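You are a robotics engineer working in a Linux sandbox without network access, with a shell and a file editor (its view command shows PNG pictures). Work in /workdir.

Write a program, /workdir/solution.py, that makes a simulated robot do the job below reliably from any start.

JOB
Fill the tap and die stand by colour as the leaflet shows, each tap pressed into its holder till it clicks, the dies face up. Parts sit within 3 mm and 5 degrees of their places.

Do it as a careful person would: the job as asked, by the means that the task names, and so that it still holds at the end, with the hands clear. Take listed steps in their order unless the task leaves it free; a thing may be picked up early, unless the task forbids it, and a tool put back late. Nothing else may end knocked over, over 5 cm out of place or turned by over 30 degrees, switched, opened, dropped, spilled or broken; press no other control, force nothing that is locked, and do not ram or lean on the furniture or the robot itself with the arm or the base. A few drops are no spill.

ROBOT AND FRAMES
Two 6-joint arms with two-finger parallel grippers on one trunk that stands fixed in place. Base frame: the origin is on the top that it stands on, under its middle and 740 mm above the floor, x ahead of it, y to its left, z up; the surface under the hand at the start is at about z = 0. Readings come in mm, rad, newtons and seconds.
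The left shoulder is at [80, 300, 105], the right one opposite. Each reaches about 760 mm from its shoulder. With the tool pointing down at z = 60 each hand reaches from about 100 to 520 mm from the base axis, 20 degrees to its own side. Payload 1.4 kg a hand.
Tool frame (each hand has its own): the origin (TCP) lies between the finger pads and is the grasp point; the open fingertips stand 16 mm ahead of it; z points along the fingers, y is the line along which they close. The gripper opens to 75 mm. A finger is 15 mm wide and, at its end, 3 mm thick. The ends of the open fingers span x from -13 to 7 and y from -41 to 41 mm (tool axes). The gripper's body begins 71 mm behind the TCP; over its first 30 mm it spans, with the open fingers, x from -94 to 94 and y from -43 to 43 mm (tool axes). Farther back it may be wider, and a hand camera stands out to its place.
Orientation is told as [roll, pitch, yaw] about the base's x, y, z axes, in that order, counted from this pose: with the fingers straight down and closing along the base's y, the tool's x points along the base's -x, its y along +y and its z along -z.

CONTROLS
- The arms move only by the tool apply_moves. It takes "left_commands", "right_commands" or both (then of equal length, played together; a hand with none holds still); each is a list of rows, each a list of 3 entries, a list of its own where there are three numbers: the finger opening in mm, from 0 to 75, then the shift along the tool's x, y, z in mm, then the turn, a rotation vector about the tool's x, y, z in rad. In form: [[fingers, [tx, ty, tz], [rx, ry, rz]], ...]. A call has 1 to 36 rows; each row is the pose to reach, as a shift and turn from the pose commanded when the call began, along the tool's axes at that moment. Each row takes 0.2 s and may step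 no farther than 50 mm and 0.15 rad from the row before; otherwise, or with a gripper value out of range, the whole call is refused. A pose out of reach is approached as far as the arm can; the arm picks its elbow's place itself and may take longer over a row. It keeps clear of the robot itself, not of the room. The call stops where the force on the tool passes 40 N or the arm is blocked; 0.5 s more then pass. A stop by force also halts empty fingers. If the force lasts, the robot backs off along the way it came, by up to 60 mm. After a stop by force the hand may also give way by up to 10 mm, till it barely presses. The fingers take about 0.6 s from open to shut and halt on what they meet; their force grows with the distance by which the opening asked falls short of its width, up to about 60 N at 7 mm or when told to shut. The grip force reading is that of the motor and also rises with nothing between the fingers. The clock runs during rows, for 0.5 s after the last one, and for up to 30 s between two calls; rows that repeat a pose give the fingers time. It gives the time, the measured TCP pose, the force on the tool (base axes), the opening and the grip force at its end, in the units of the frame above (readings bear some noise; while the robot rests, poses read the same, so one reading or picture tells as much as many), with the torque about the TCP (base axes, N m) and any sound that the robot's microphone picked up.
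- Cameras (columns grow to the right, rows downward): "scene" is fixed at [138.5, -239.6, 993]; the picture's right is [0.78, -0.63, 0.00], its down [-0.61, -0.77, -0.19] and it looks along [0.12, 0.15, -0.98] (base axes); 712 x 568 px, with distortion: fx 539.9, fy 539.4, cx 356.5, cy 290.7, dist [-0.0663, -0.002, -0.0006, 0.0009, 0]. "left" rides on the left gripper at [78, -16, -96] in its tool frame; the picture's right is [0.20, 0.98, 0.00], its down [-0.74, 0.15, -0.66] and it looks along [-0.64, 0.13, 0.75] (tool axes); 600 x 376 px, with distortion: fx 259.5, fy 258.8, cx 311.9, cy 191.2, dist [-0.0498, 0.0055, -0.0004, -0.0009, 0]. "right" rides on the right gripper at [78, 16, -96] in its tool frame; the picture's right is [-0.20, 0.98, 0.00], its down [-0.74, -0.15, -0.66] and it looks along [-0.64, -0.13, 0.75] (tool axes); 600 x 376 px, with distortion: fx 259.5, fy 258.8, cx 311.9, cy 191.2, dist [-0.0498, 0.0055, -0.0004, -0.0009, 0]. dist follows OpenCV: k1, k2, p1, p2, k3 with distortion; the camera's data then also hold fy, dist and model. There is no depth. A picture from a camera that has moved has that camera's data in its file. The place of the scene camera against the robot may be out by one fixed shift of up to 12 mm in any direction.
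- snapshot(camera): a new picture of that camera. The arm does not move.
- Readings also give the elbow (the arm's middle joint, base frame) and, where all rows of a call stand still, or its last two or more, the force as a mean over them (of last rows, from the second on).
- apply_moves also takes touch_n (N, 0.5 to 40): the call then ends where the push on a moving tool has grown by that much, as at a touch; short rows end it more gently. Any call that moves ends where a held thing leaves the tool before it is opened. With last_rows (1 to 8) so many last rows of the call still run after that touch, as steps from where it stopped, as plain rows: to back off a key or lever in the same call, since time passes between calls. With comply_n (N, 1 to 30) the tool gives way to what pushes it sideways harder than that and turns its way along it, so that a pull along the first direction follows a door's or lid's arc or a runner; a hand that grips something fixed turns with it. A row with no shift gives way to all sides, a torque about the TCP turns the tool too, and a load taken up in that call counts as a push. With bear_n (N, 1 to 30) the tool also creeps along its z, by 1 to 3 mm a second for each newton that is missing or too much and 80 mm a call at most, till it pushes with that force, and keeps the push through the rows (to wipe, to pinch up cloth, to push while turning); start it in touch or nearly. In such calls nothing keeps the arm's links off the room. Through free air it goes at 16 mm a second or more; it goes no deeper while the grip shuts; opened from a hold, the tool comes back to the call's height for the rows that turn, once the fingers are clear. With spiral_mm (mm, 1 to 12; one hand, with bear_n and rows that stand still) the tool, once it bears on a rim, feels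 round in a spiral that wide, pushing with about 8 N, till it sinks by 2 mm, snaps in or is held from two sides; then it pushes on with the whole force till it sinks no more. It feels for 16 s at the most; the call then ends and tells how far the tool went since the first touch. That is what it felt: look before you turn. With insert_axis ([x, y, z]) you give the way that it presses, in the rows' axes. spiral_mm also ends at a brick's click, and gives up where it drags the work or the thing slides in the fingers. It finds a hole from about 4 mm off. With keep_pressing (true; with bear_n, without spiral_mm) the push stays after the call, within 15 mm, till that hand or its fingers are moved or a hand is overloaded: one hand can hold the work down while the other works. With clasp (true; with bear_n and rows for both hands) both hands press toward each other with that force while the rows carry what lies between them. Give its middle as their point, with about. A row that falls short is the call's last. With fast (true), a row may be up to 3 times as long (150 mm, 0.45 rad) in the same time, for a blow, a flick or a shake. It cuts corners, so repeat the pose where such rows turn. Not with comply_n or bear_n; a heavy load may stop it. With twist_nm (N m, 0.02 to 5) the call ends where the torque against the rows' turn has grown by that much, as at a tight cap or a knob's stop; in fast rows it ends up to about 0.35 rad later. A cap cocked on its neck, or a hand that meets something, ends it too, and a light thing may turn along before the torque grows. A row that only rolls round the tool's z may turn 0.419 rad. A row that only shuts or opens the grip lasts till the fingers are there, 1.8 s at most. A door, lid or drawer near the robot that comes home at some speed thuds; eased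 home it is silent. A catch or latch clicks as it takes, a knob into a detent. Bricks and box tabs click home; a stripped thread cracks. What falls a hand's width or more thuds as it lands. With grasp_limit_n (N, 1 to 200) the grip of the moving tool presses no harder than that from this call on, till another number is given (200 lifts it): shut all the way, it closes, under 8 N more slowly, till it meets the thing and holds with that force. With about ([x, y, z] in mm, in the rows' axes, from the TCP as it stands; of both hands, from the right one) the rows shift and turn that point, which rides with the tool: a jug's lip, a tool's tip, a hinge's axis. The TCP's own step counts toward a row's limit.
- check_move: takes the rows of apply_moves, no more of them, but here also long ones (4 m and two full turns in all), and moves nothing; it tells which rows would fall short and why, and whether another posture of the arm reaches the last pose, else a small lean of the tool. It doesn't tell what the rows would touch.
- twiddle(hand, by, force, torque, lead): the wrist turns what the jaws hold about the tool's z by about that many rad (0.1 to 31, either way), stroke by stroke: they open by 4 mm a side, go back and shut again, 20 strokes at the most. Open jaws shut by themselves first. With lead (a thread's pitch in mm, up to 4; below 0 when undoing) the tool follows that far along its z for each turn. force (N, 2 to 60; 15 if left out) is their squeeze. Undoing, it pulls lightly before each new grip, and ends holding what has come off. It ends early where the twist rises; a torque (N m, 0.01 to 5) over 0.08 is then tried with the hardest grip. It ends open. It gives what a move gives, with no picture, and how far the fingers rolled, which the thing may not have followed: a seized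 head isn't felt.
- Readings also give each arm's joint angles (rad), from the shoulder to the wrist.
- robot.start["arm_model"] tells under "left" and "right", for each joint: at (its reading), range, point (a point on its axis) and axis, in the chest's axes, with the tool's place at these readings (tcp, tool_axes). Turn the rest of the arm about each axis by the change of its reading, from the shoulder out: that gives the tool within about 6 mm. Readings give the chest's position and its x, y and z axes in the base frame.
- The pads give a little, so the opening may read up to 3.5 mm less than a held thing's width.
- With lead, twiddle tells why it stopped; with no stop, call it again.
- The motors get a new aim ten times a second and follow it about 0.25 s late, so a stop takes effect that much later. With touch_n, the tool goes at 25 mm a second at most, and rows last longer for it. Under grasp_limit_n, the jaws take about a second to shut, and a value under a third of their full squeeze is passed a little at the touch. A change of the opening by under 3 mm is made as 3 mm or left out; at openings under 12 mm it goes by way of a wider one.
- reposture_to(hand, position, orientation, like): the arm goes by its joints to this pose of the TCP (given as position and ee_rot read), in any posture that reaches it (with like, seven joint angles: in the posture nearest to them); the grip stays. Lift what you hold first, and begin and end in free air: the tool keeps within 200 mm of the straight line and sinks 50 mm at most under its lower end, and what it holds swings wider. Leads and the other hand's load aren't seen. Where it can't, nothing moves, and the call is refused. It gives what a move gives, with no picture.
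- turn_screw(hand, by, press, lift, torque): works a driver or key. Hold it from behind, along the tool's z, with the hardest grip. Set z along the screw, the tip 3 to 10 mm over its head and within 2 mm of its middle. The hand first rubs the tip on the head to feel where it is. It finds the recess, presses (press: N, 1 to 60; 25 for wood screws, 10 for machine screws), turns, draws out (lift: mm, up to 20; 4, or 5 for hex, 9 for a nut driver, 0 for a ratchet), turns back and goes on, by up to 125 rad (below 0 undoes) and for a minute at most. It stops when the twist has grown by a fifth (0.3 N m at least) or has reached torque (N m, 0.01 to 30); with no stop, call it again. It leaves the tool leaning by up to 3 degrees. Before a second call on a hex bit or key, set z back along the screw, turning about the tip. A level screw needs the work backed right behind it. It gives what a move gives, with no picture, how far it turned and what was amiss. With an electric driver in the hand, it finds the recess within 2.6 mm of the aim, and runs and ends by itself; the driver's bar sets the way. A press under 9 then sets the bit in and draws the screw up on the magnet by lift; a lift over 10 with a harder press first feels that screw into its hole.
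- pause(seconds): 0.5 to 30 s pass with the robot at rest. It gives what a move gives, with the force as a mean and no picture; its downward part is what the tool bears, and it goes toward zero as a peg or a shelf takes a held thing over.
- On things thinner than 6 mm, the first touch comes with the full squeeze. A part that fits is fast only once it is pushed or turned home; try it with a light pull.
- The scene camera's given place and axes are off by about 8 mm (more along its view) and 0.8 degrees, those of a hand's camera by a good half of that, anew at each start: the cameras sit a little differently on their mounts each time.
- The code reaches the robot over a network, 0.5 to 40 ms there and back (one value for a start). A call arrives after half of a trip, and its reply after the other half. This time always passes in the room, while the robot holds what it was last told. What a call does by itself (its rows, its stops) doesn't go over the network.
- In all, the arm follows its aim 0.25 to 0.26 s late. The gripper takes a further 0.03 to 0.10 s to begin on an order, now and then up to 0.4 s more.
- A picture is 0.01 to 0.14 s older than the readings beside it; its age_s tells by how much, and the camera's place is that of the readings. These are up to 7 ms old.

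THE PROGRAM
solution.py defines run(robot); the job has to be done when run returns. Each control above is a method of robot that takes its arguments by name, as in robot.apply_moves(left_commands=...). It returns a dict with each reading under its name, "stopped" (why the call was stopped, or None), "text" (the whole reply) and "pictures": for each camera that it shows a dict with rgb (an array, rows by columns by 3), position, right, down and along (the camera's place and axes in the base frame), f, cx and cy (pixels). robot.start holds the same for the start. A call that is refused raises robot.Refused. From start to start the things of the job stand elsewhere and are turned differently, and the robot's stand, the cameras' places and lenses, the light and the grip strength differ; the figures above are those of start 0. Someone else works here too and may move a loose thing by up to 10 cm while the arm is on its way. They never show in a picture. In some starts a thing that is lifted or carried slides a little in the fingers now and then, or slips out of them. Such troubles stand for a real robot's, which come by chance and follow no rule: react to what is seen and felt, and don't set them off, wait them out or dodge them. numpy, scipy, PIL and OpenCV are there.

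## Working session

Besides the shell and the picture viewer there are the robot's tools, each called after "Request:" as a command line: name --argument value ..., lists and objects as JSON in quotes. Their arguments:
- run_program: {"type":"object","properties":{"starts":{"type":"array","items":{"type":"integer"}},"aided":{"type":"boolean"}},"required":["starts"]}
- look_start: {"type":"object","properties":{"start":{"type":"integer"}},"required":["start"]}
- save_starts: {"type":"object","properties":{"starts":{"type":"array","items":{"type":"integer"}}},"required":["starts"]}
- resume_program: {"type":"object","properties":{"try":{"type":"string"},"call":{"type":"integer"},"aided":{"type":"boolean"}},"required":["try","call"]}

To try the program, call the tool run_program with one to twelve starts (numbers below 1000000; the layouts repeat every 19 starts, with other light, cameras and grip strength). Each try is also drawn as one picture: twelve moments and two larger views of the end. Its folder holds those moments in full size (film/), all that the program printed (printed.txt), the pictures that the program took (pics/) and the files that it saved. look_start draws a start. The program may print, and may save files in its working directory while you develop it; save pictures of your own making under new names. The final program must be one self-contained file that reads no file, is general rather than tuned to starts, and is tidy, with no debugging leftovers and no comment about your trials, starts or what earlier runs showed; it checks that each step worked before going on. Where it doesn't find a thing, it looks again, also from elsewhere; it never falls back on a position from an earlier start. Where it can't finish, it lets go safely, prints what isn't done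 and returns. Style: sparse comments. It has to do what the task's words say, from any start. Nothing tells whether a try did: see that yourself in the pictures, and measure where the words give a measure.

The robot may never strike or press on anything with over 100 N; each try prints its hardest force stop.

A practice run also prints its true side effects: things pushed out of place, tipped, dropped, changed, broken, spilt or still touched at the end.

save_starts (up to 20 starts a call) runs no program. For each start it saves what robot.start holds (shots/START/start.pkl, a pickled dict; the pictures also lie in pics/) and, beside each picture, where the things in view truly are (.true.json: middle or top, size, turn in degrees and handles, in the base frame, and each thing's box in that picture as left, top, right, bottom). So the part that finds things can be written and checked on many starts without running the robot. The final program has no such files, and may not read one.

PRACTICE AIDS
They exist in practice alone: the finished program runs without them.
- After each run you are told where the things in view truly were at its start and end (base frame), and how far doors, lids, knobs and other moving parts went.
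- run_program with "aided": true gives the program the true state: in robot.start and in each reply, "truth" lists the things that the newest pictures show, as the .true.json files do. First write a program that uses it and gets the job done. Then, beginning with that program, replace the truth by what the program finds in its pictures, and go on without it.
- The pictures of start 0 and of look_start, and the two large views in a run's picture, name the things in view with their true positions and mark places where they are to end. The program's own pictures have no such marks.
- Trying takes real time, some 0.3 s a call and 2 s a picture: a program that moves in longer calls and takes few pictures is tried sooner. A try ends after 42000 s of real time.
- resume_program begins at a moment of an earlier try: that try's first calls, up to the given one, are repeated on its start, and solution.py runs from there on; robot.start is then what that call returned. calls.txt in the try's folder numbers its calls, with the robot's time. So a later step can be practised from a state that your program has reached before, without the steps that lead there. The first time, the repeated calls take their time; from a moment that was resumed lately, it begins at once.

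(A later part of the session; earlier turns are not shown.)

View /workdir/runs/034_start414/film.png

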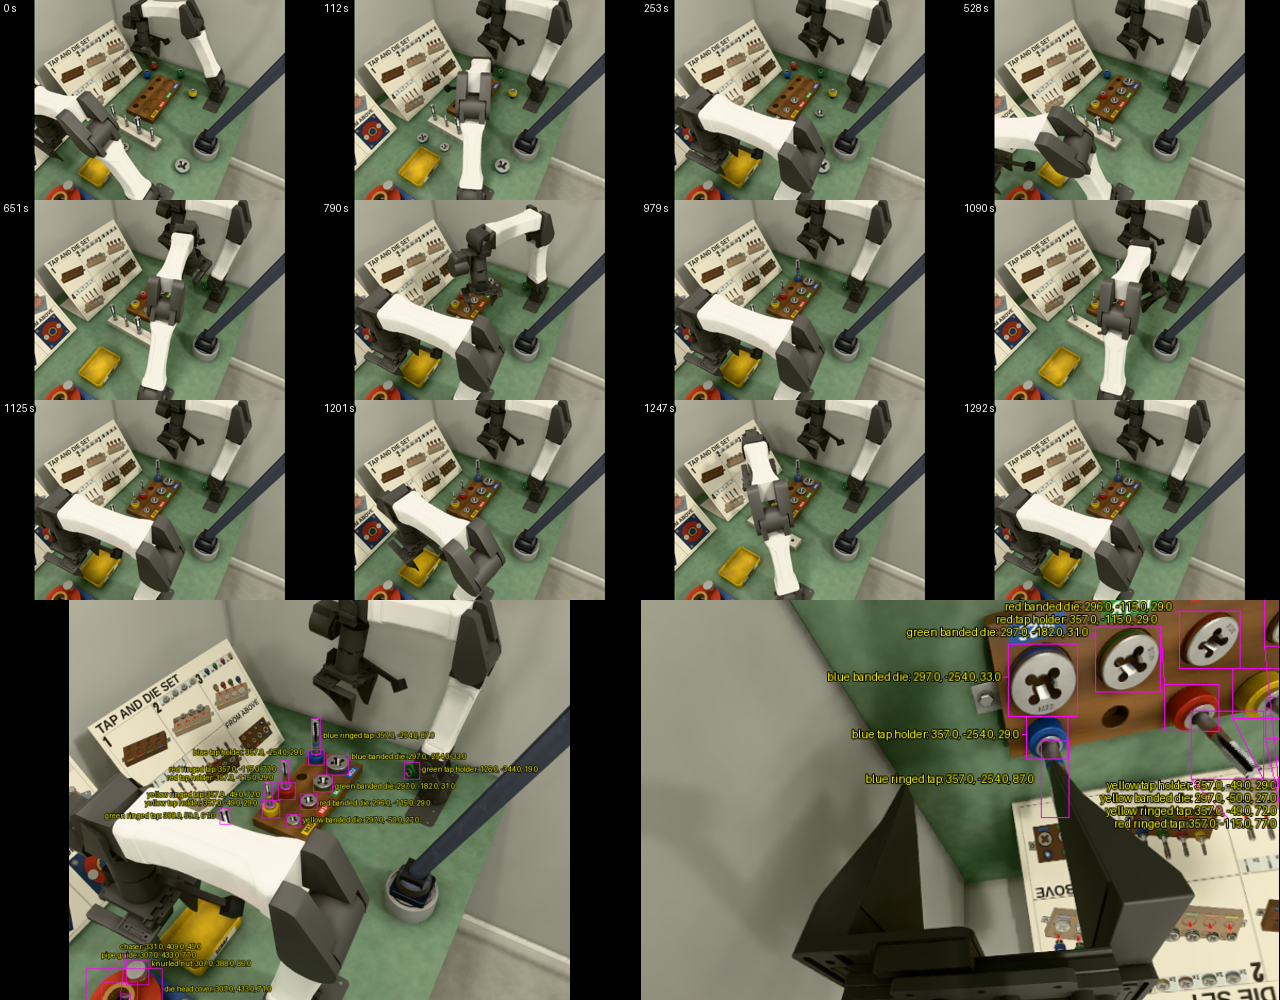

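```bash
cd /workdir; cp solution.py tmp/final_v8.py; rm -rf tmp/src_v8; cp -r src tmp/src_v8; ls runs/034_start414/pics | wc -l; ls runs/034_start414/pics | head -8; cat dev/pics.py; awk 'NR>1{d=$2-p; if(d>15) print $0, d} {p=$2}' runs/034_start414/calls.txt | head -50
```

```text
600
000_left.json
000_left.png
000_right.json
000_right.png
000_scene.json
000_scene.png
002_left.json
002_left.png
exec(open('/workdir/dev/lib.py').read())
# scale cols run:from:count ...  first hand pictures from a call on
ims=[]; sc=float(sys.argv[1])
for a in sys.argv[3:]:
    run,n,c=a.split(':'); log=pickle.load(open(glob.glob(f'/workdir/runs/{run}/log.pkl')[0],'rb')); n=int(n); c=int(c)
    while c and n<len(log):
        if log[n][0]=='snapshot' and log[n][1]['camera']!='scene':
            k,p=list(log[n][2]['pictures'].items())[0]; c-=1
            im=np.ascontiguousarray(np.array(p['rgb'])[::-1,::-1]); cv2.putText(im,'%s %d %s'%(run[-3:],n,k),(5,20),0,0.7,(255,255,0),2); ims.append(cv2.resize(im,None,fx=sc,fy=sc,interpolation=cv2.INTER_AREA))
        n+=1
save('a.png',grid(ims,int(sys.argv[2])))
43 88.2 s apply_moves 31.7
```

```bash
cd /workdir && awk '$2>470 && $2<680' runs/034_start414/calls.txt | awk '{printf "%s:%s:%s ", $1,$2,substr($4,1,1)}'; echo; ls runs/034_start414/pics | grep png | tr '\n' ' ' | cut -c1-4000
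```

```text
313:470.6:a 314:470.6:s 315:475.5:a 316:475.5:s 317:479.0:a 318:482.3:a 319:482.3:s 320:482.7:s 321:486.7:a 322:486.7:s 323:491.7:a 324:491.7:s 325:496.4:a 326:496.4:s 327:500.9:a 328:500.9:s 329:501.3:s 330:504.9:a 331:504.9:s 332:507.9:a 333:513.1:a 334:513.1:s 335:518.9:a 336:522.7:a 337:522.7:s 338:527.6:a 339:527.6:s 340:528.0:s 341:531.4:a 342:536.1:a 343:536.1:s 344:537.1:s 345:541.0:a 346:541.0:s 347:544.9:a 348:544.9:s 349:550.2:a 350:554.9:a 351:554.9:s 352:555.2:s 353:560.9:a 354:567.1:a 355:567.1:s 356:567.5:s 357:574.1:a 358:578.0:a 359:578.0:s 360:582.0:a 361:582.0:s 362:587.9:a 363:587.9:s 364:588.4:s 365:592.4:a 366:592.4:s 367:595.2:a 368:595.2:s 369:595.7:s 370:602.5:a 371:602.5:s 372:604.3:a 373:604.3:s 374:605.9:a 375:606.8:a 376:607.7:a 377:608.7:a 378:608.7:s 379:610.2:a 380:610.2:s 381:611.7:a 382:617.0:a 383:617.0:s 384:618.4:a 385:619.3:a 386:620.2:a 387:621.1:a 388:622.0:a 389:622.0:s 390:623.4:a 391:623.4:s 392:624.7:a 393:625.6:a 394:626.7:a 395:627.8:a 396:628.9:a 397:629.8:a 398:631.0:a 399:632.5:a 400:632.5:s 401:635.1:a 402:635.1:s 403:637.3:a 404:637.3:s 405:639.1:a 406:639.1:s 407:642.4:a 408:642.4:s 409:645.7:a 410:650.6:a 411:650.6:s 412:651.1:s 413:656.4:a 414:659.5:a 415:659.5:s 416:665.7:a 417:665.7:s 418:671.0:a 419:671.0:s 420:674.9:a 421:674.9:s 422:679.2:a 423:679.2:s 
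000_left.png 000_right.png 000_scene.png 002_left.png 005_left.png 007_left.png 008_scene.png 010_left.png 013_left.png 015_left.png 016_scene.png 018_left.png 021_left.png 023_left.png 024_scene.png 026_right.png 029_right.png 031_right.png 032_scene.png 034_right.png 037_right.png 039_right.png 040_scene.png 042_right.png 045_right.png 047_right.png 048_scene.png 052_left.png 055_left.png 058_left.png 060_left.png 064_left.png 070_left.png 074_left.png 079_left.png 082_left.png 084_left.png 089_left.png 091_left.png 094_left.png 096_left.png 101_left.png 103_left.png 106_left.png 108_left.png 110_left.png 113_left.png 115_left.png 119_right.png 121_right.png 127_right.png 129_right.png 133_right.png 139_right.png 142_right.png 149_right.png 153_left.png 155_left.png 157_left.png 159_left.png 163_left.png 174_right.png 176_right.png 178_right.png 180_right.png 184_right.png 188_right.png 190_right.png 196_right.png 202_left.png 204_left.png 206_left.png 208_left.png 212_left.png 223_right.png 225_right.png 227_right.png 229_right.png 232_right.png 234_right.png 237_right.png 239_right.png 246_right.png 250_right.png 252_right.png 254_right.png 256_right.png 260_right.png 265_right.png 268_right.png 279_right.png 282_right.png 284_right.png 286_right.png 288_right.png 291_right.png 298_right.png 300_right.png 310_right.png 313_right.png 315_right.png 317_right.png 319_right.png 324_right.png 326_scene.png 328_right.png 330_right.png 333_left.png 334_scene.png 337_right.png 339_right.png 341_right.png 344_scene.png 346_right.png 348_right.png 351_left.png 352_scene.png 354_left.png 356_left.png 358_left.png 360_left.png 361_scene.png 363_left.png 366_right.png 369_left.png 371_left.png 372_scene.png 375_left.png 376_scene.png 378_left.png 380_left.png 383_left.png 384_scene.png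 387_left.png 388_scene.png 391_right.png 393_right.png 395_right.png 396_scene.png 398_right.png 400_right.png 401_scene.png 403_right.png 405_right.png 410_right.png 412_right.png 415_right.png 421_right.png 423_right.png 433_right.png 435_right.png 437_scene.png 439_right.png 441_right.png 444_left.png 445_scene.png 448_right.png 450_right.png 452_right.png 454_scene.png 456_right.png 458_right.png 461_left.png 462_scene.png 464_left.png 466_left.png 468_left.png 470_left.png 471_scene.png 473_left.png 476_right.png 479_left.png 481_left.png 482_scene.png 485_left.png 486_scene.png 488_left.png 491_left.png 492_scene.png 495_left.png 496_scene.png 499_right.png 501_right.png 503_right.png 504_scene.png 506_right.png 508_right.png 509_scene.png 512_left.png 514_left.png 516_left.png 518_left.png 522_left.png 523_right.png 529_left.png 530_right.png 534_left.png 535_right.png 548_left.png 551_right.png 553_right.png 558_right.png 560_right.png 564_right.png 565_left.png 571_right.png 572_left.png 576_right.png 577_left.png 593_right.png 595_right.png 597_right.png 602_right.png 604_right.png 608_right.png 609_left.png 617_right.png 618_left.png 624_right.png 625_left.png 639_right.png 641_right.png 643_right.png 645_right.png 647_scene.png 649_right.png 651_right.png 653_scene.png 655_right.png 657_right.png 659_right.png 661_scene.png 663_right.png 665_right.png 668_left.png 669_scene.png 671_left.png 673_left.png 675_left.png 677_left.png 678_scene.png 680_left.png 683_right.png 686_left.png 688_left.png 689_scene.png 692_left.png 693_scene.png 695_left.png 698_left.png 699_scene.png 702_left.png 703_scene.png 706_right.png 708_right.png 710_right.png 711_scene.png 713_right.png 715_right.png 716_scene.png 718_right.png 720_scene.png 722_right.png 724_right.png 727_left.png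 728_scene.png 731_right.png 733_right.png 735_right.png 737_scene.png 739_right.png 741_right.png 744_left.png 745_scene.png 747_left.png 749_left.png 751_left.png 753_left.png 754_scene.png 756_left.png 759_right.png 762_left.png 764_left.png 765_scene.png 768_left.png 769_scene.png 771_left.png 774_left.png 775_scene.png 777_left.png 778_scene.png 781_right.png 783_right.png 785_r
```

```bash
cd /workdir && cat > dev/pp.py <<'E'
import sys,cv2,glob,numpy as np
# scale cols run n n n ...
sc,cols,run=float(sys.argv[1]),int(sys.argv[2]),sys.argv[3]
ims=[]
for n in sys.argv[4:]:
    f=glob.glob('/workdir/runs/%s/pics/%03d_*.png'%(run,int(n)))[0]
    im=cv2.imread(f)
    if 'scene' in f: im=cv2.resize(im,(471,376)); im=np.pad(im,((0,0),(0,129),(0,0)))
    else: im=np.ascontiguousarray(im[::-1,::-1])
    cv2.putText(im,f.split('/')[-1][:-4],(5,20),0,0.7,(0,255,255),2); ims.append(cv2.resize(im,None,fx=sc,fy=sc,interpolation=cv2.INTER_AREA))
while len(ims)%cols: ims.append(ims[0]*0)
cv2.imwrite('/workdir/tmp/a.png',np.vstack([np.hstack(ims[i:i+cols]) for i in range(0,len(ims),cols)]))
E
python3 dev/pp.py 0.7 3 034_start414 313 315 317 319 324 326 328 330 333 334 337 339
```

```text
(no output)
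```

View /workdir/tmp/a.png

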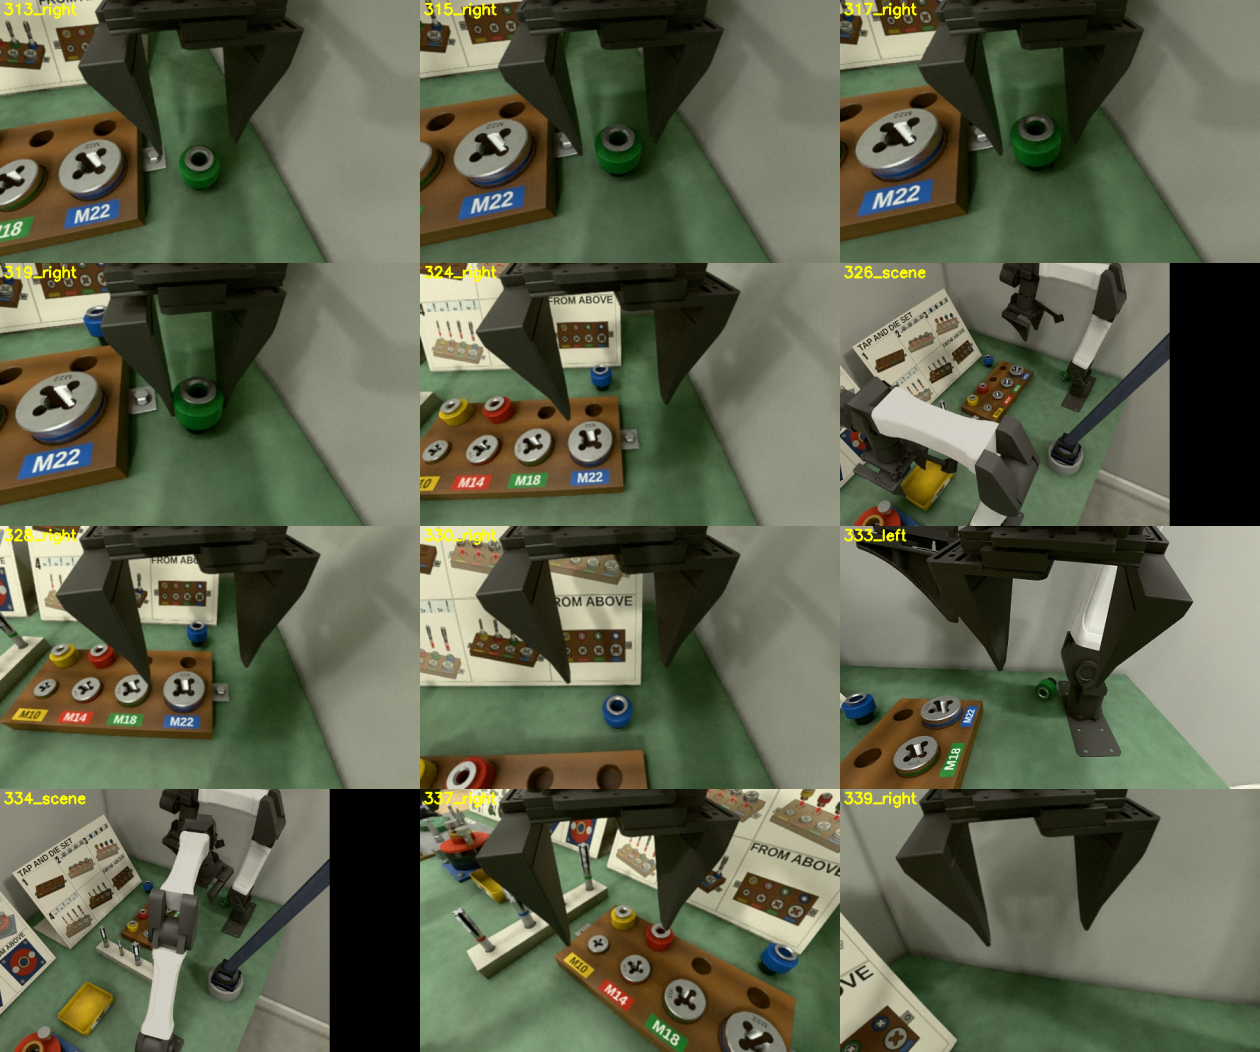

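```bash
cd /workdir && cat > dev/late.py <<'E'
import sys,glob,os
for d in sorted(sum((glob.glob('/workdir/runs/%s*'%a) for a in sys.argv[1:]),[])):
    ns=sorted((int(os.path.basename(f).split('_')[0]),os.path.basename(f).split('_')[1][:-4]) for f in glob.glob(d+'/pics/*.png'))
    print(os.path.basename(d),'late scene:',[n for n,c in ns if c=='scene' and n>50][:6],'last:',[n for n,c in ns[-2:]])
E
python3 dev/late.py 033 034; cat runs/034_start414/printed.txt; cat > dev/ends.py <<'E'
import sys,cv2,glob,os,numpy as np
ims=[]
for d in sorted(sum((glob.glob('/workdir/runs/%s*'%a) for a in sys.argv[1:]),[])):
    fs=sorted(glob.glob(d+'/pics/*.png'),key=lambda f:int(os.path.basename(f).split('_')[0]))[-2:]
    for f in fs:
        im=np.ascontiguousarray(cv2.imread(f)[::-1,::-1][96:376,100:500])
        im=cv2.resize(im,(400,280))
        cv2.putText(im,d[-3:],(5,20),0,0.7,(0,255,255),2); ims.append(im)
while len(ims)%4: ims.append(ims[0]*0)
cv2.imwrite('/workdir/tmp/a.png',np.vstack([np.hstack(ims[i:i+4]) for i in range(0,len(ims),4)]))
E
python3 dev/ends.py 033 034
```

```text
033_start408 late scene: [] last: [552, 554]
033_start409 late scene: [] last: [504, 506]
033_start410 late scene: [] last: [564, 566]
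033_start411 late scene: [] last: [537, 539]
034_start412 late scene: [] last: [498, 500]
034_start413 late scene: [] last: [565, 567]
034_start414 late scene: [326, 334, 344, 352, 361, 372] last: [793, 795]
034_start415 late scene: [] last: [477, 479]
034_start416 late scene: [] last: [559, 561]
034_start417 late scene: [] last: [494, 496]
Not done: green holder (the arm was stopped), green tap
```

View /workdir/tmp/a.png

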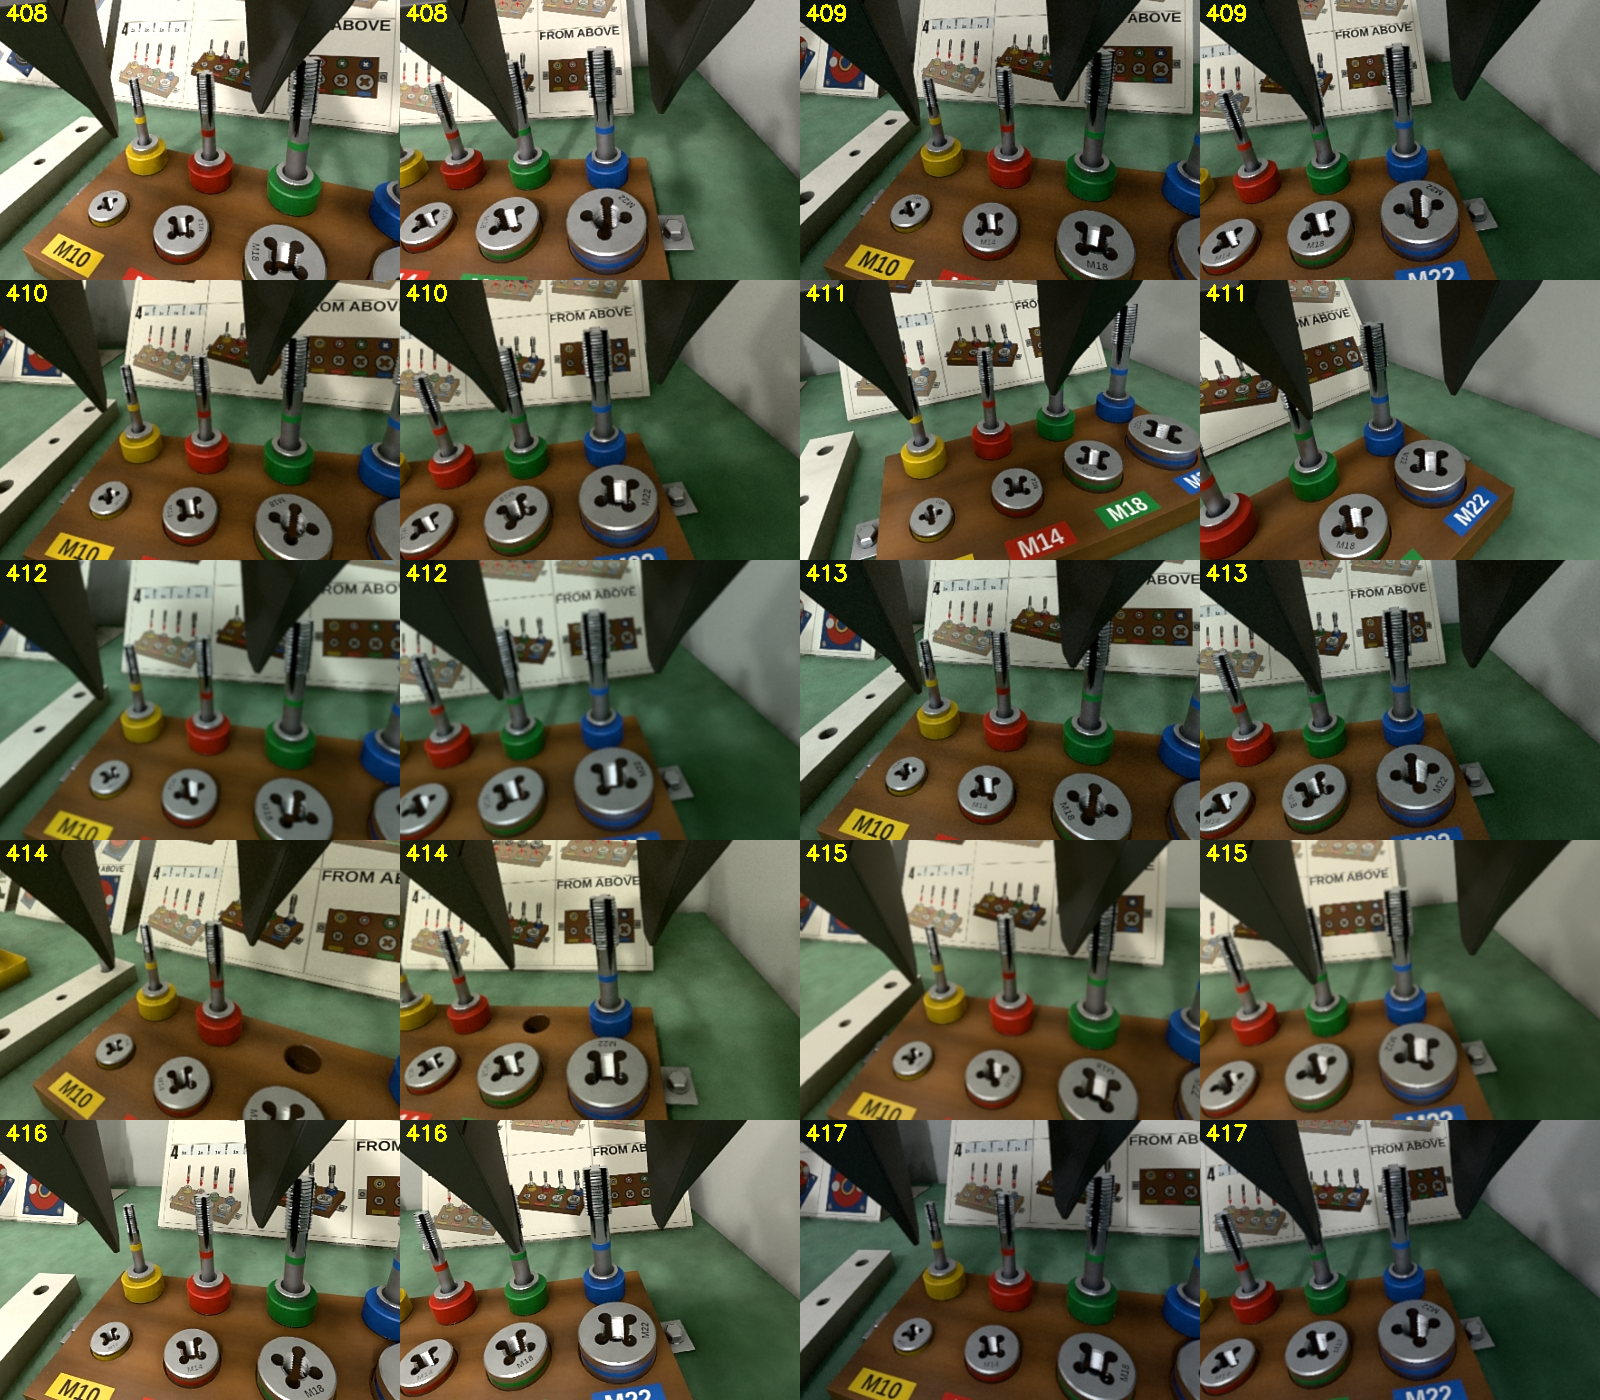

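Request:
run_program --starts '[418,419,420,421,422,423,424,425,426]'

```text
start 418: the program ran to its end; ended at 641 s after 502 calls; force stops 0; side effects: none; picture: runs/035_start418/film.png
truly, at the start (base frame, mm): yellow tap holder middle [290.0, -361.0, 23.0], turned 132.0 degrees; yellow banded die middle [612.0, 63.0, 6.0], turned -15.0 degrees; red tap holder middle [514.0, -192.0, 23.0], turned -66.0 degrees; red banded die middle [226.0, 153.0, 7.0], turned -102.0 degrees; green tap holder middle [177.0, -210.0, 23.0], turned 175.0 degrees; green banded die middle [418.0, 154.0, 9.0], turned 21.0 degrees; blue tap holder middle [508.0, -326.0, 23.0], turned -82.0 degrees; blue banded die middle [186.0, 59.0, 11.0], turned -77.0 degrees; yellow ringed tap middle [393.0, 54.0, 49.0], turned -82.0 degrees; red ringed tap middle [264.0, 36.0, 54.0], turned -82.0 degrees; green ringed tap middle [457.0, 63.0, 61.0], turned -82.0 degrees; blue ringed tap middle [329.0, 45.0, 64.0], turned -82.0 degrees; knurled nut middle [357.0, 388.0, 86.0], turned -90.0 degrees; scrap tray middle [357.0, 261.0, 15.0], turned -90.0 degrees; chaser middle [381.0, 409.0, 45.0], turned -45.0 degrees; chaser middle [333.0, 409.0, 45.0], turned -135.0 degrees
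truly, at the end (base frame, mm): yellow tap holder middle [407.0, -50.0, 29.0], turned 139.0 degrees; yellow banded die middle [347.0, -50.0, 27.0], turned -63.0 degrees; red tap holder middle [407.0, -115.0, 29.0], turned -17.0 degrees; red banded die middle [347.0, -114.0, 29.0], turned -127.0 degrees; green tap holder middle [407.0, -182.0, 29.0], turned 142.0 degrees; green banded die middle [347.0, -182.0, 31.0], turned -56.0 degrees; blue tap holder middle [407.0, -253.0, 29.0], turned -71.0 degrees; blue banded die middle [347.0, -254.0, 33.0], turned 113.0 degrees; yellow ringed tap middle [407.0, -50.0, 72.0], turned -82.0 degrees; red ringed tap middle [407.0, -115.0, 77.0], turned -77.0 degrees; green ringed tap middle [407.0, -182.0, 84.0], turned -104.0 degrees; blue ringed tap middle [407.0, -253.0, 87.0], turned -127.0 degrees; knurled nut middle [357.0, 388.0, 86.0], turned -90.0 degrees; pipe guide middle [357.0, 433.0, 77.0], turned -90.0 degrees; die head cover middle [357.0, 433.0, 71.0], turned -90.0 degrees; chaser middle [381.0, 409.0, 45.0], turned -45.0 degrees
All dies, holders and taps are in place.

start 419: the program ran to its end; ended at 731 s after 549 calls; force stops 0; side effects: none; picture: runs/035_start419/film.png
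truly, at the start (base frame, mm): yellow tap holder middle [257.0, -346.0, 23.0], turned -69.0 degrees; yellow banded die middle [472.0, 208.0, 6.0], turned 40.0 degrees; red tap holder middle [416.0, -304.0, 23.0], turned 95.0 degrees; red banded die middle [298.0, 153.0, 7.0], turned -95.0 degrees; green tap holder middle [148.0, -312.0, 23.0], turned 107.0 degrees; green banded die middle [403.0, 138.0, 9.0], turned -86.0 degrees; blue tap holder middle [331.0, -356.0, 23.0], turned 104.0 degrees; blue banded die middle [31.0, 103.0, 11.0], turned 172.0 degrees; yellow ringed tap middle [310.0, 60.0, 49.0], turned -94.0 degrees; red ringed tap middle [180.0, 69.0, 54.0], turned -94.0 degrees; green ringed tap middle [374.0, 56.0, 61.0], turned -94.0 degrees; blue ringed tap middle [245.0, 64.0, 64.0], turned -94.0 degrees; knurled nut middle [307.0, 388.0, 86.0], turned -90.0 degrees; scrap tray middle [307.0, 261.0, 15.0], turned -90.0 degrees; chaser middle [331.0, 409.0, 45.0], turned -45.0 degrees; pipe guide middle [307.0, 433.0, 77.0], turned -90.0 degrees
truly, at the end (base frame, mm): yellow tap holder middle [357.0, -51.0, 29.0], turned -41.0 degrees; yellow banded die middle [297.0, -50.0, 27.0], turned -17.0 degrees; red tap holder middle [357.0, -115.0, 29.0], turned 86.0 degrees; red banded die middle [297.0, -115.0, 29.0], turned -88.0 degrees; green tap holder middle [357.0, -182.0, 29.0], turned 106.0 degrees; green banded die middle [296.0, -182.0, 31.0], turned -171.0 degrees; blue tap holder middle [357.0, -253.0, 29.0], turned 88.0 degrees; blue banded die middle [297.0, -254.0, 33.0], turned -179.0 degrees; yellow ringed tap middle [357.0, -51.0, 72.0], turned -135.0 degrees; red ringed tap middle [357.0, -115.0, 77.0], turned -145.0 degrees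; green ringed tap middle [357.0, -182.0, 84.0], turned -121.0 degrees; blue ringed tap middle [357.0, -253.0, 87.0], turned -147.0 degrees; knurled nut middle [307.0, 388.0, 86.0], turned -90.0 degrees; pipe guide middle [307.0, 433.0, 77.0], turned -90.0 degrees; die head cover middle [307.0, 433.0, 71.0], turned -90.0 degrees; chaser middle [331.0, 409.0, 45.0], turned -45.0 degrees
All dies, holders and taps are in place.

start 420: the program ran to its end; ended at 556 s after 417 calls; force stops 0; side effects: none; picture: runs/035_start420/film.png
truly, at the start (base frame, mm): yellow tap holder middle [243.0, -413.0, 23.0], turned 104.0 degrees; yellow banded die middle [461.0, 80.0, 6.0], turned -82.0 degrees; red tap holder middle [478.0, -398.0, 23.0], turned -26.0 degrees; red banded die middle [246.0, 52.0, 7.0], turned 148.0 degrees; green banded die middle [372.0, 80.0, 9.0], turned -99.0 degrees; blue tap holder middle [364.0, -434.0, 23.0], turned -112.0 degrees; blue banded die middle [99.0, 34.0, 11.0], turned -168.0 degrees; yellow ringed tap middle [453.0, -3.0, 49.0], turned -96.0 degrees; red ringed tap middle [324.0, 10.0, 54.0], turned -96.0 degrees; green ringed tap middle [518.0, -9.0, 61.0], turned -96.0 degrees; blue ringed tap middle [389.0, 4.0, 64.0], turned -96.0 degrees; knurled nut middle [357.0, 338.0, 86.0], turned -90.0 degrees; pipe guide middle [357.0, 383.0, 77.0], turned -90.0 degrees; die head cover middle [357.0, 383.0, 71.0], turned -90.0 degrees; chaser middle [381.0, 407.0, 45.0], turned 45.0 degrees; scrap tray middle [357.0, 211.0, 15.0], turned -90.0 degrees
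truly, at the end (base frame, mm): yellow tap holder middle [407.0, -100.0, 29.0], turned 45.0 degrees; yellow banded die middle [348.0, -100.0, 27.0], turned -107.0 degrees; red tap holder middle [407.0, -165.0, 29.0], turned 19.0 degrees; red banded die middle [347.0, -165.0, 29.0], turned 101.0 degrees; green tap holder middle [407.0, -232.0, 29.0], turned 124.0 degrees; green banded die middle [347.0, -232.0, 31.0], turned 133.0 degrees; blue tap holder middle [406.0, -304.0, 29.0], turned -138.0 degrees; blue banded die middle [347.0, -304.0, 33.0], turned 171.0 degrees; yellow ringed tap middle [407.0, -100.0, 72.0], turned -90.0 degrees; red ringed tap middle [407.0, -165.0, 77.0], turned -146.0 degrees; green ringed tap middle [407.0, -232.0, 84.0], turned -116.0 degrees; blue ringed tap middle [406.0, -304.0, 87.0], turned -138.0 degrees; knurled nut middle [357.0, 338.0, 86.0], turned -90.0 degrees; pipe guide middle [357.0, 383.0, 77.0], turned -90.0 degrees; die head cover middle [357.0, 383.0, 71.0], turned -90.0 degrees; chaser middle [381.0, 407.0, 45.0], turned 45.0 degrees
All dies, holders and taps are in place.

start 421: the program ran to its end; ended at 678 s after 491 calls; force stops 0; side effects: none; picture: runs/035_start421/film.png
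truly, at the start (base frame, mm): yellow tap holder middle [211.0, -413.0, 23.0], turned -51.0 degrees; yellow banded die middle [512.0, 96.0, 6.0], turned -19.0 degrees; red tap holder middle [483.0, -348.0, 23.0], turned 45.0 degrees; red banded die middle [242.0, 71.0, 7.0], turned 180.0 degrees; green tap holder middle [202.0, -289.0, 23.0], turned 158.0 degrees; green banded die middle [366.0, 77.0, 9.0], turned 39.0 degrees; blue tap holder middle [349.0, -415.0, 23.0], turned -140.0 degrees; blue banded die middle [212.0, 182.0, 11.0], turned -172.0 degrees; yellow ringed tap middle [402.0, 6.0, 49.0], turned -90.0 degrees; red ringed tap middle [272.0, 6.0, 54.0], turned -90.0 degrees; green ringed tap middle [467.0, 6.0, 61.0], turned -90.0 degrees; blue ringed tap middle [337.0, 6.0, 64.0], turned -90.0 degrees; knurled nut middle [357.0, 338.0, 86.0], turned -90.0 degrees; chaser middle [381.0, 359.0, 45.0], turned -45.0 degrees; pipe guide middle [357.0, 383.0, 77.0], turned -90.0 degrees; die head cover middle [357.0, 383.0, 71.0], turned -90.0 degrees
truly, at the end (base frame, mm): yellow tap holder middle [407.0, -100.0, 29.0], turned -104.0 degrees; yellow banded die middle [347.0, -100.0, 27.0], turned -16.0 degrees; red tap holder middle [406.0, -165.0, 29.0], turned 1.0 degrees; red banded die middle [347.0, -165.0, 29.0], turned 130.0 degrees; green tap holder middle [407.0, -232.0, 29.0], turned 165.0 degrees; green banded die middle [347.0, -232.0, 31.0], turned -18.0 degrees; blue tap holder middle [407.0, -304.0, 29.0], turned -167.0 degrees; blue banded die middle [347.0, -304.0, 33.0], turned 78.0 degrees; yellow ringed tap middle [407.0, -100.0, 72.0], turned -90.0 degrees; red ringed tap middle [406.0, -165.0, 77.0], turned -150.0 degrees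; green ringed tap middle [407.0, -232.0, 84.0], turned -115.0 degrees; blue ringed tap middle [407.0, -304.0, 87.0], turned -139.0 degrees; knurled nut middle [357.0, 338.0, 86.0], turned -90.0 degrees; pipe guide middle [357.0, 383.0, 77.0], turned -90.0 degrees; die head cover middle [357.0, 383.0, 71.0], turned -90.0 degrees; knurled nut middle [357.0, 428.0, 86.0], turned -90.0 degrees
All dies, holders and taps are in place.

start 422: the program ran to its end; ended at 646 s after 485 calls; force stops 0; side effects: none; picture: runs/035_start422/film.png
truly, at the start (base frame, mm): yellow tap holder middle [348.0, -346.0, 23.0], turned 85.0 degrees; yellow banded die middle [475.0, 206.0, 6.0], turned -50.0 degrees; red tap holder middle [584.0, -370.0, 23.0], turned 114.0 degrees; red banded die middle [252.0, 82.0, 7.0], turned -82.0 degrees; green tap holder middle [192.0, -276.0, 23.0], turned -133.0 degrees; green banded die middle [419.0, 140.0, 9.0], turned -90.0 degrees; blue tap holder middle [275.0, -386.0, 23.0], turned -150.0 degrees; blue banded die middle [175.0, -10.0, 11.0], turned -58.0 degrees; yellow ringed tap middle [448.0, 65.0, 49.0], turned -94.0 degrees; red ringed tap middle [318.0, 74.0, 54.0], turned -94.0 degrees; green ringed tap middle [513.0, 61.0, 61.0], turned -94.0 degrees; blue ringed tap middle [383.0, 70.0, 64.0], turned -94.0 degrees; knurled nut middle [357.0, 388.0, 86.0], turned -90.0 degrees; scrap tray middle [357.0, 261.0, 15.0], turned -90.0 degrees; chaser middle [333.0, 409.0, 45.0], turned -135.0 degrees; pipe guide middle [357.0, 433.0, 77.0], turned -90.0 degrees
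truly, at the end (base frame, mm): yellow tap holder middle [407.0, -50.0, 29.0], turned 112.0 degrees; yellow banded die middle [347.0, -50.0, 27.0], turned -40.0 degrees; red tap holder middle [407.0, -115.0, 29.0], turned 155.0 degrees; red banded die middle [347.0, -115.0, 29.0], turned 163.0 degrees; green tap holder middle [407.0, -182.0, 29.0], turned -137.0 degrees; green banded die middle [347.0, -182.0, 31.0], turned -46.0 degrees; blue tap holder middle [407.0, -254.0, 29.0], turned -151.0 degrees; blue banded die middle [347.0, -254.0, 33.0], turned -71.0 degrees; yellow ringed tap middle [407.0, -50.0, 72.0], turned -108.0 degrees; red ringed tap middle [407.0, -115.0, 77.0], turned -133.0 degrees; green ringed tap middle [407.0, -182.0, 84.0], turned -102.0 degrees; blue ringed tap middle [407.0, -254.0, 87.0], turned -136.0 degrees; scrap tray middle [357.0, 261.0, 15.0], turned -90.0 degrees; draining block middle [416.0, 68.0, 14.0], turned -94.0 degrees; die head leaflet middle [666.0, 378.0, 133.0], turned -90.0 degrees
All dies, holders and taps are in place.

start 423: the program ran to its end; ended at 664 s after 466 calls; force stops 0; side effects: none; picture: runs/035_start423/film.png
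truly, at the start (base frame, mm): yellow tap holder middle [261.0, -342.0, 23.0], turned -32.0 degrees; yellow banded die middle [344.0, 129.0, 6.0], turned 179.0 degrees; red tap holder middle [534.0, -350.0, 23.0], turned -96.0 degrees; red banded die middle [242.0, 164.0, 7.0], turned -47.0 degrees; green tap holder middle [204.0, -206.0, 23.0], turned -134.0 degrees; green banded die middle [443.0, 147.0, 9.0], turned -93.0 degrees; blue tap holder middle [449.0, -358.0, 23.0], turned 75.0 degrees; blue banded die middle [126.0, 177.0, 11.0], turned -51.0 degrees; yellow ringed tap middle [400.0, 66.0, 49.0], turned -91.0 degrees; red ringed tap middle [270.0, 68.0, 54.0], turned -91.0 degrees; green ringed tap middle [465.0, 65.0, 61.0], turned -91.0 degrees; blue ringed tap middle [335.0, 67.0, 64.0], turned -91.0 degrees; knurled nut middle [357.0, 388.0, 86.0], turned -90.0 degrees; scrap tray middle [357.0, 261.0, 15.0], turned -90.0 degrees; chaser middle [381.0, 409.0, 45.0], turned -45.0 degrees; chaser middle [333.0, 409.0, 45.0], turned -135.0 degrees
truly, at the end (base frame, mm): yellow tap holder middle [407.0, -50.0, 29.0], turned -19.0 degrees; yellow banded die middle [347.0, -50.0, 27.0], turned -8.0 degrees; red tap holder middle [407.0, -115.0, 29.0], turned -49.0 degrees; red banded die middle [347.0, -115.0, 29.0], turned -41.0 degrees; green tap holder middle [407.0, -182.0, 29.0], turned -173.0 degrees; green banded die middle [347.0, -182.0, 31.0], turned -154.0 degrees; blue tap holder middle [407.0, -253.0, 29.0], turned 90.0 degrees; blue banded die middle [347.0, -254.0, 33.0], turned -46.0 degrees; yellow ringed tap middle [407.0, -50.0, 72.0], turned -89.0 degrees; red ringed tap middle [407.0, -115.0, 77.0], turned -135.0 degrees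; green ringed tap middle [407.0, -182.0, 84.0], turned -114.0 degrees; blue ringed tap middle [407.0, -253.0, 87.0], turned -138.0 degrees; knurled nut middle [357.0, 388.0, 86.0], turned -90.0 degrees; pipe guide middle [357.0, 433.0, 77.0], turned -90.0 degrees; die head cover middle [357.0, 433.0, 71.0], turned -90.0 degrees; chaser middle [381.0, 409.0, 45.0], turned -45.0 degrees
All dies, holders and taps are in place.

start 424: the program ran to its end; ended at 638 s after 472 calls; force stops 0; side effects: none; picture: runs/035_start424/film.png
truly, at the start (base frame, mm): yellow banded die middle [563.0, -126.0, 6.0], turned 24.0 degrees; red tap holder middle [454.0, -359.0, 23.0], turned 103.0 degrees; red banded die middle [320.0, -103.0, 7.0], turned -70.0 degrees; green tap holder middle [135.0, -540.0, 23.0], turned 107.0 degrees; green banded die middle [430.0, -126.0, 9.0], turned -165.0 degrees; blue tap holder middle [453.0, -603.0, 23.0], turned 71.0 degrees; blue banded die middle [173.0, -167.0, 11.0], turned 148.0 degrees; yellow ringed tap middle [402.0, -194.0, 49.0], turned -90.0 degrees; red ringed tap middle [272.0, -194.0, 54.0], turned -90.0 degrees; green ringed tap middle [467.0, -194.0, 61.0], turned -90.0 degrees; blue ringed tap middle [337.0, -194.0, 64.0], turned -90.0 degrees; knurled nut middle [357.0, 228.0, 86.0], turned -90.0 degrees; pipe guide middle [357.0, 183.0, 77.0], turned -90.0 degrees; die head cover middle [357.0, 183.0, 71.0], turned -90.0 degrees; draining block middle [370.0, -194.0, 14.0], turned -90.0 degrees; chaser middle [381.0, 159.0, 45.0], turned -45.0 degrees
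truly, at the end (base frame, mm): yellow tap holder middle [407.0, -300.0, 29.0], turned -52.0 degrees; yellow banded die middle [347.0, -300.0, 27.0], turned -31.0 degrees; red tap holder middle [407.0, -365.0, 29.0], turned 53.0 degrees; red banded die middle [347.0, -365.0, 29.0], turned -70.0 degrees; green tap holder middle [407.0, -432.0, 29.0], turned 146.0 degrees; green banded die middle [347.0, -432.0, 31.0], turned 63.0 degrees; blue tap holder middle [407.0, -504.0, 29.0], turned 66.0 degrees; blue banded die middle [347.0, -504.0, 33.0], turned 16.0 degrees; yellow ringed tap middle [407.0, -300.0, 72.0], turned -153.0 degrees; red ringed tap middle [407.0, -365.0, 77.0], turned -102.0 degrees; green ringed tap middle [407.0, -432.0, 84.0], turned -126.0 degrees; blue ringed tap middle [407.0, -504.0, 87.0], turned -145.0 degrees; pipe guide middle [357.0, 183.0, 77.0], turned -90.0 degrees; die head cover middle [357.0, 183.0, 71.0], turned -90.0 degrees; knurled nut middle [357.0, 138.0, 86.0], turned -90.0 degrees; draining block middle [370.0, -193.0, 14.0], turned -90.0 degrees
All dies, holders and taps are in place.

start 425: the program ran to its end; ended at 1463 s after 718 calls; force stops 0; side effects: none; picture: runs/035_start425/film.png
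truly, at the start (base frame, mm): yellow tap holder middle [323.0, -386.0, 23.0], turned -74.0 degrees; yellow banded die middle [341.0, 188.0, 6.0], turned -76.0 degrees; red tap holder middle [399.0, -154.0, 23.0], turned 154.0 degrees; red banded die middle [267.0, 127.0, 7.0], turned 98.0 degrees; green tap holder middle [183.0, -362.0, 23.0], turned 143.0 degrees; green banded die middle [447.0, 117.0, 9.0], turned -125.0 degrees; blue tap holder middle [372.0, -238.0, 23.0], turned -161.0 degrees; blue banded die middle [8.0, 100.0, 11.0], turned 53.0 degrees; yellow ringed tap middle [302.0, 56.0, 49.0], turned -90.0 degrees; red ringed tap middle [172.0, 56.0, 54.0], turned -90.0 degrees; green ringed tap middle [367.0, 56.0, 61.0], turned -90.0 degrees; blue ringed tap middle [237.0, 56.0, 64.0], turned -90.0 degrees; knurled nut middle [257.0, 388.0, 86.0], turned -90.0 degrees; scrap tray middle [257.0, 261.0, 15.0], turned -90.0 degrees; die head leaflet middle [566.0, 378.0, 133.0], turned -90.0 degrees; tap set leaflet middle [566.0, -183.0, 133.0], turned -89.0 degrees
truly, at the end (base frame, mm): yellow tap holder middle [307.0, -50.0, 29.0], turned -4.0 degrees; yellow banded die middle [247.0, -50.0, 27.0], turned -129.0 degrees; red tap holder middle [307.0, -115.0, 29.0], turned -157.0 degrees; red banded die middle [247.0, -115.0, 29.0], turned -96.0 degrees; green tap holder middle [183.0, -362.0, 23.0], turned 143.0 degrees; green banded die middle [247.0, -182.0, 31.0], turned 121.0 degrees; blue tap holder middle [307.0, -254.0, 29.0], turned -148.0 degrees; blue banded die middle [247.0, -254.0, 33.0], turned 61.0 degrees; yellow ringed tap middle [307.0, -50.0, 72.0], turned -111.0 degrees; red ringed tap middle [307.0, -115.0, 77.0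], turned -138.0 degrees; green ringed tap middle [367.0, 56.0, 61.0], turned -90.0 degrees; blue ringed tap middle [307.0, -254.0, 87.0], turned -143.0 degrees; knurled nut middle [257.0, 388.0, 86.0], turned -90.0 degrees; pipe guide middle [257.0, 433.0, 77.0], turned -90.0 degrees; chaser middle [233.0, 409.0, 45.0], turned -135.0 degrees; die head cover middle [257.0, 433.0, 71.0], turned -90.0 degrees
Not done: green holder (the part is not where it was), green tap

start 426: the program ran to its end; ended at 595 s after 435 calls; force stops 0; side effects: none; picture: runs/035_start426/film.png
truly, at the start (base frame, mm): yellow tap holder middle [227.0, -341.0, 23.0], turned -78.0 degrees; yellow banded die middle [409.0, 270.0, 6.0], turned 149.0 degrees; red tap holder middle [427.0, -324.0, 23.0], turned 177.0 degrees; red banded die middle [244.0, 126.0, 7.0], turned -97.0 degrees; green tap holder middle [212.0, -118.0, 23.0], turned -126.0 degrees; green banded die middle [462.0, 146.0, 9.0], turned -98.0 degrees; blue tap holder middle [346.0, -385.0, 23.0], turned -79.0 degrees; blue banded die middle [112.0, 103.0, 11.0], turned 137.0 degrees; yellow ringed tap middle [340.0, 54.0, 49.0], turned -89.0 degrees; red ringed tap middle [210.0, 52.0, 54.0], turned -89.0 degrees; green ringed tap middle [405.0, 55.0, 61.0], turned -89.0 degrees; blue ringed tap middle [275.0, 53.0, 64.0], turned -89.0 degrees; knurled nut middle [307.0, 388.0, 86.0], turned -90.0 degrees; scrap tray middle [307.0, 261.0, 15.0], turned -90.0 degrees; chaser middle [331.0, 409.0, 45.0], turned -45.0 degrees; pipe guide middle [307.0, 433.0, 77.0], turned -90.0 degrees
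truly, at the end (base frame, mm): yellow tap holder middle [357.0, -50.0, 29.0], turned -61.0 degrees; yellow banded die middle [297.0, -50.0, 27.0], turned 133.0 degrees; red tap holder middle [357.0, -115.0, 29.0], turned 103.0 degrees; red banded die middle [297.0, -115.0, 29.0], turned -173.0 degrees; green tap holder middle [357.0, -182.0, 29.0], turned -166.0 degrees; green banded die middle [297.0, -182.0, 31.0], turned 171.0 degrees; blue tap holder middle [357.0, -254.0, 29.0], turned -139.0 degrees; blue banded die middle [297.0, -254.0, 33.0], turned 174.0 degrees; yellow ringed tap middle [357.0, -50.0, 72.0], turned -77.0 degrees; red ringed tap middle [357.0, -115.0, 77.0], turned -137.0 degrees; green ringed tap middle [357.0, -182.0, 84.0], turned -113.0 degrees; blue ringed tap middle [357.0, -254.0, 87.0], turned -138.0 degrees; knurled nut middle [307.0, 388.0, 86.0], turned -90.0 degrees; pipe guide middle [307.0, 433.0, 77.0], turned -90.0 degrees; die head cover middle [307.0, 433.0, 71.0], turned -90.0 degrees; chaser middle [331.0, 409.0, 45.0], turned -45.0 degrees
All dies, holders and taps are in place.
```

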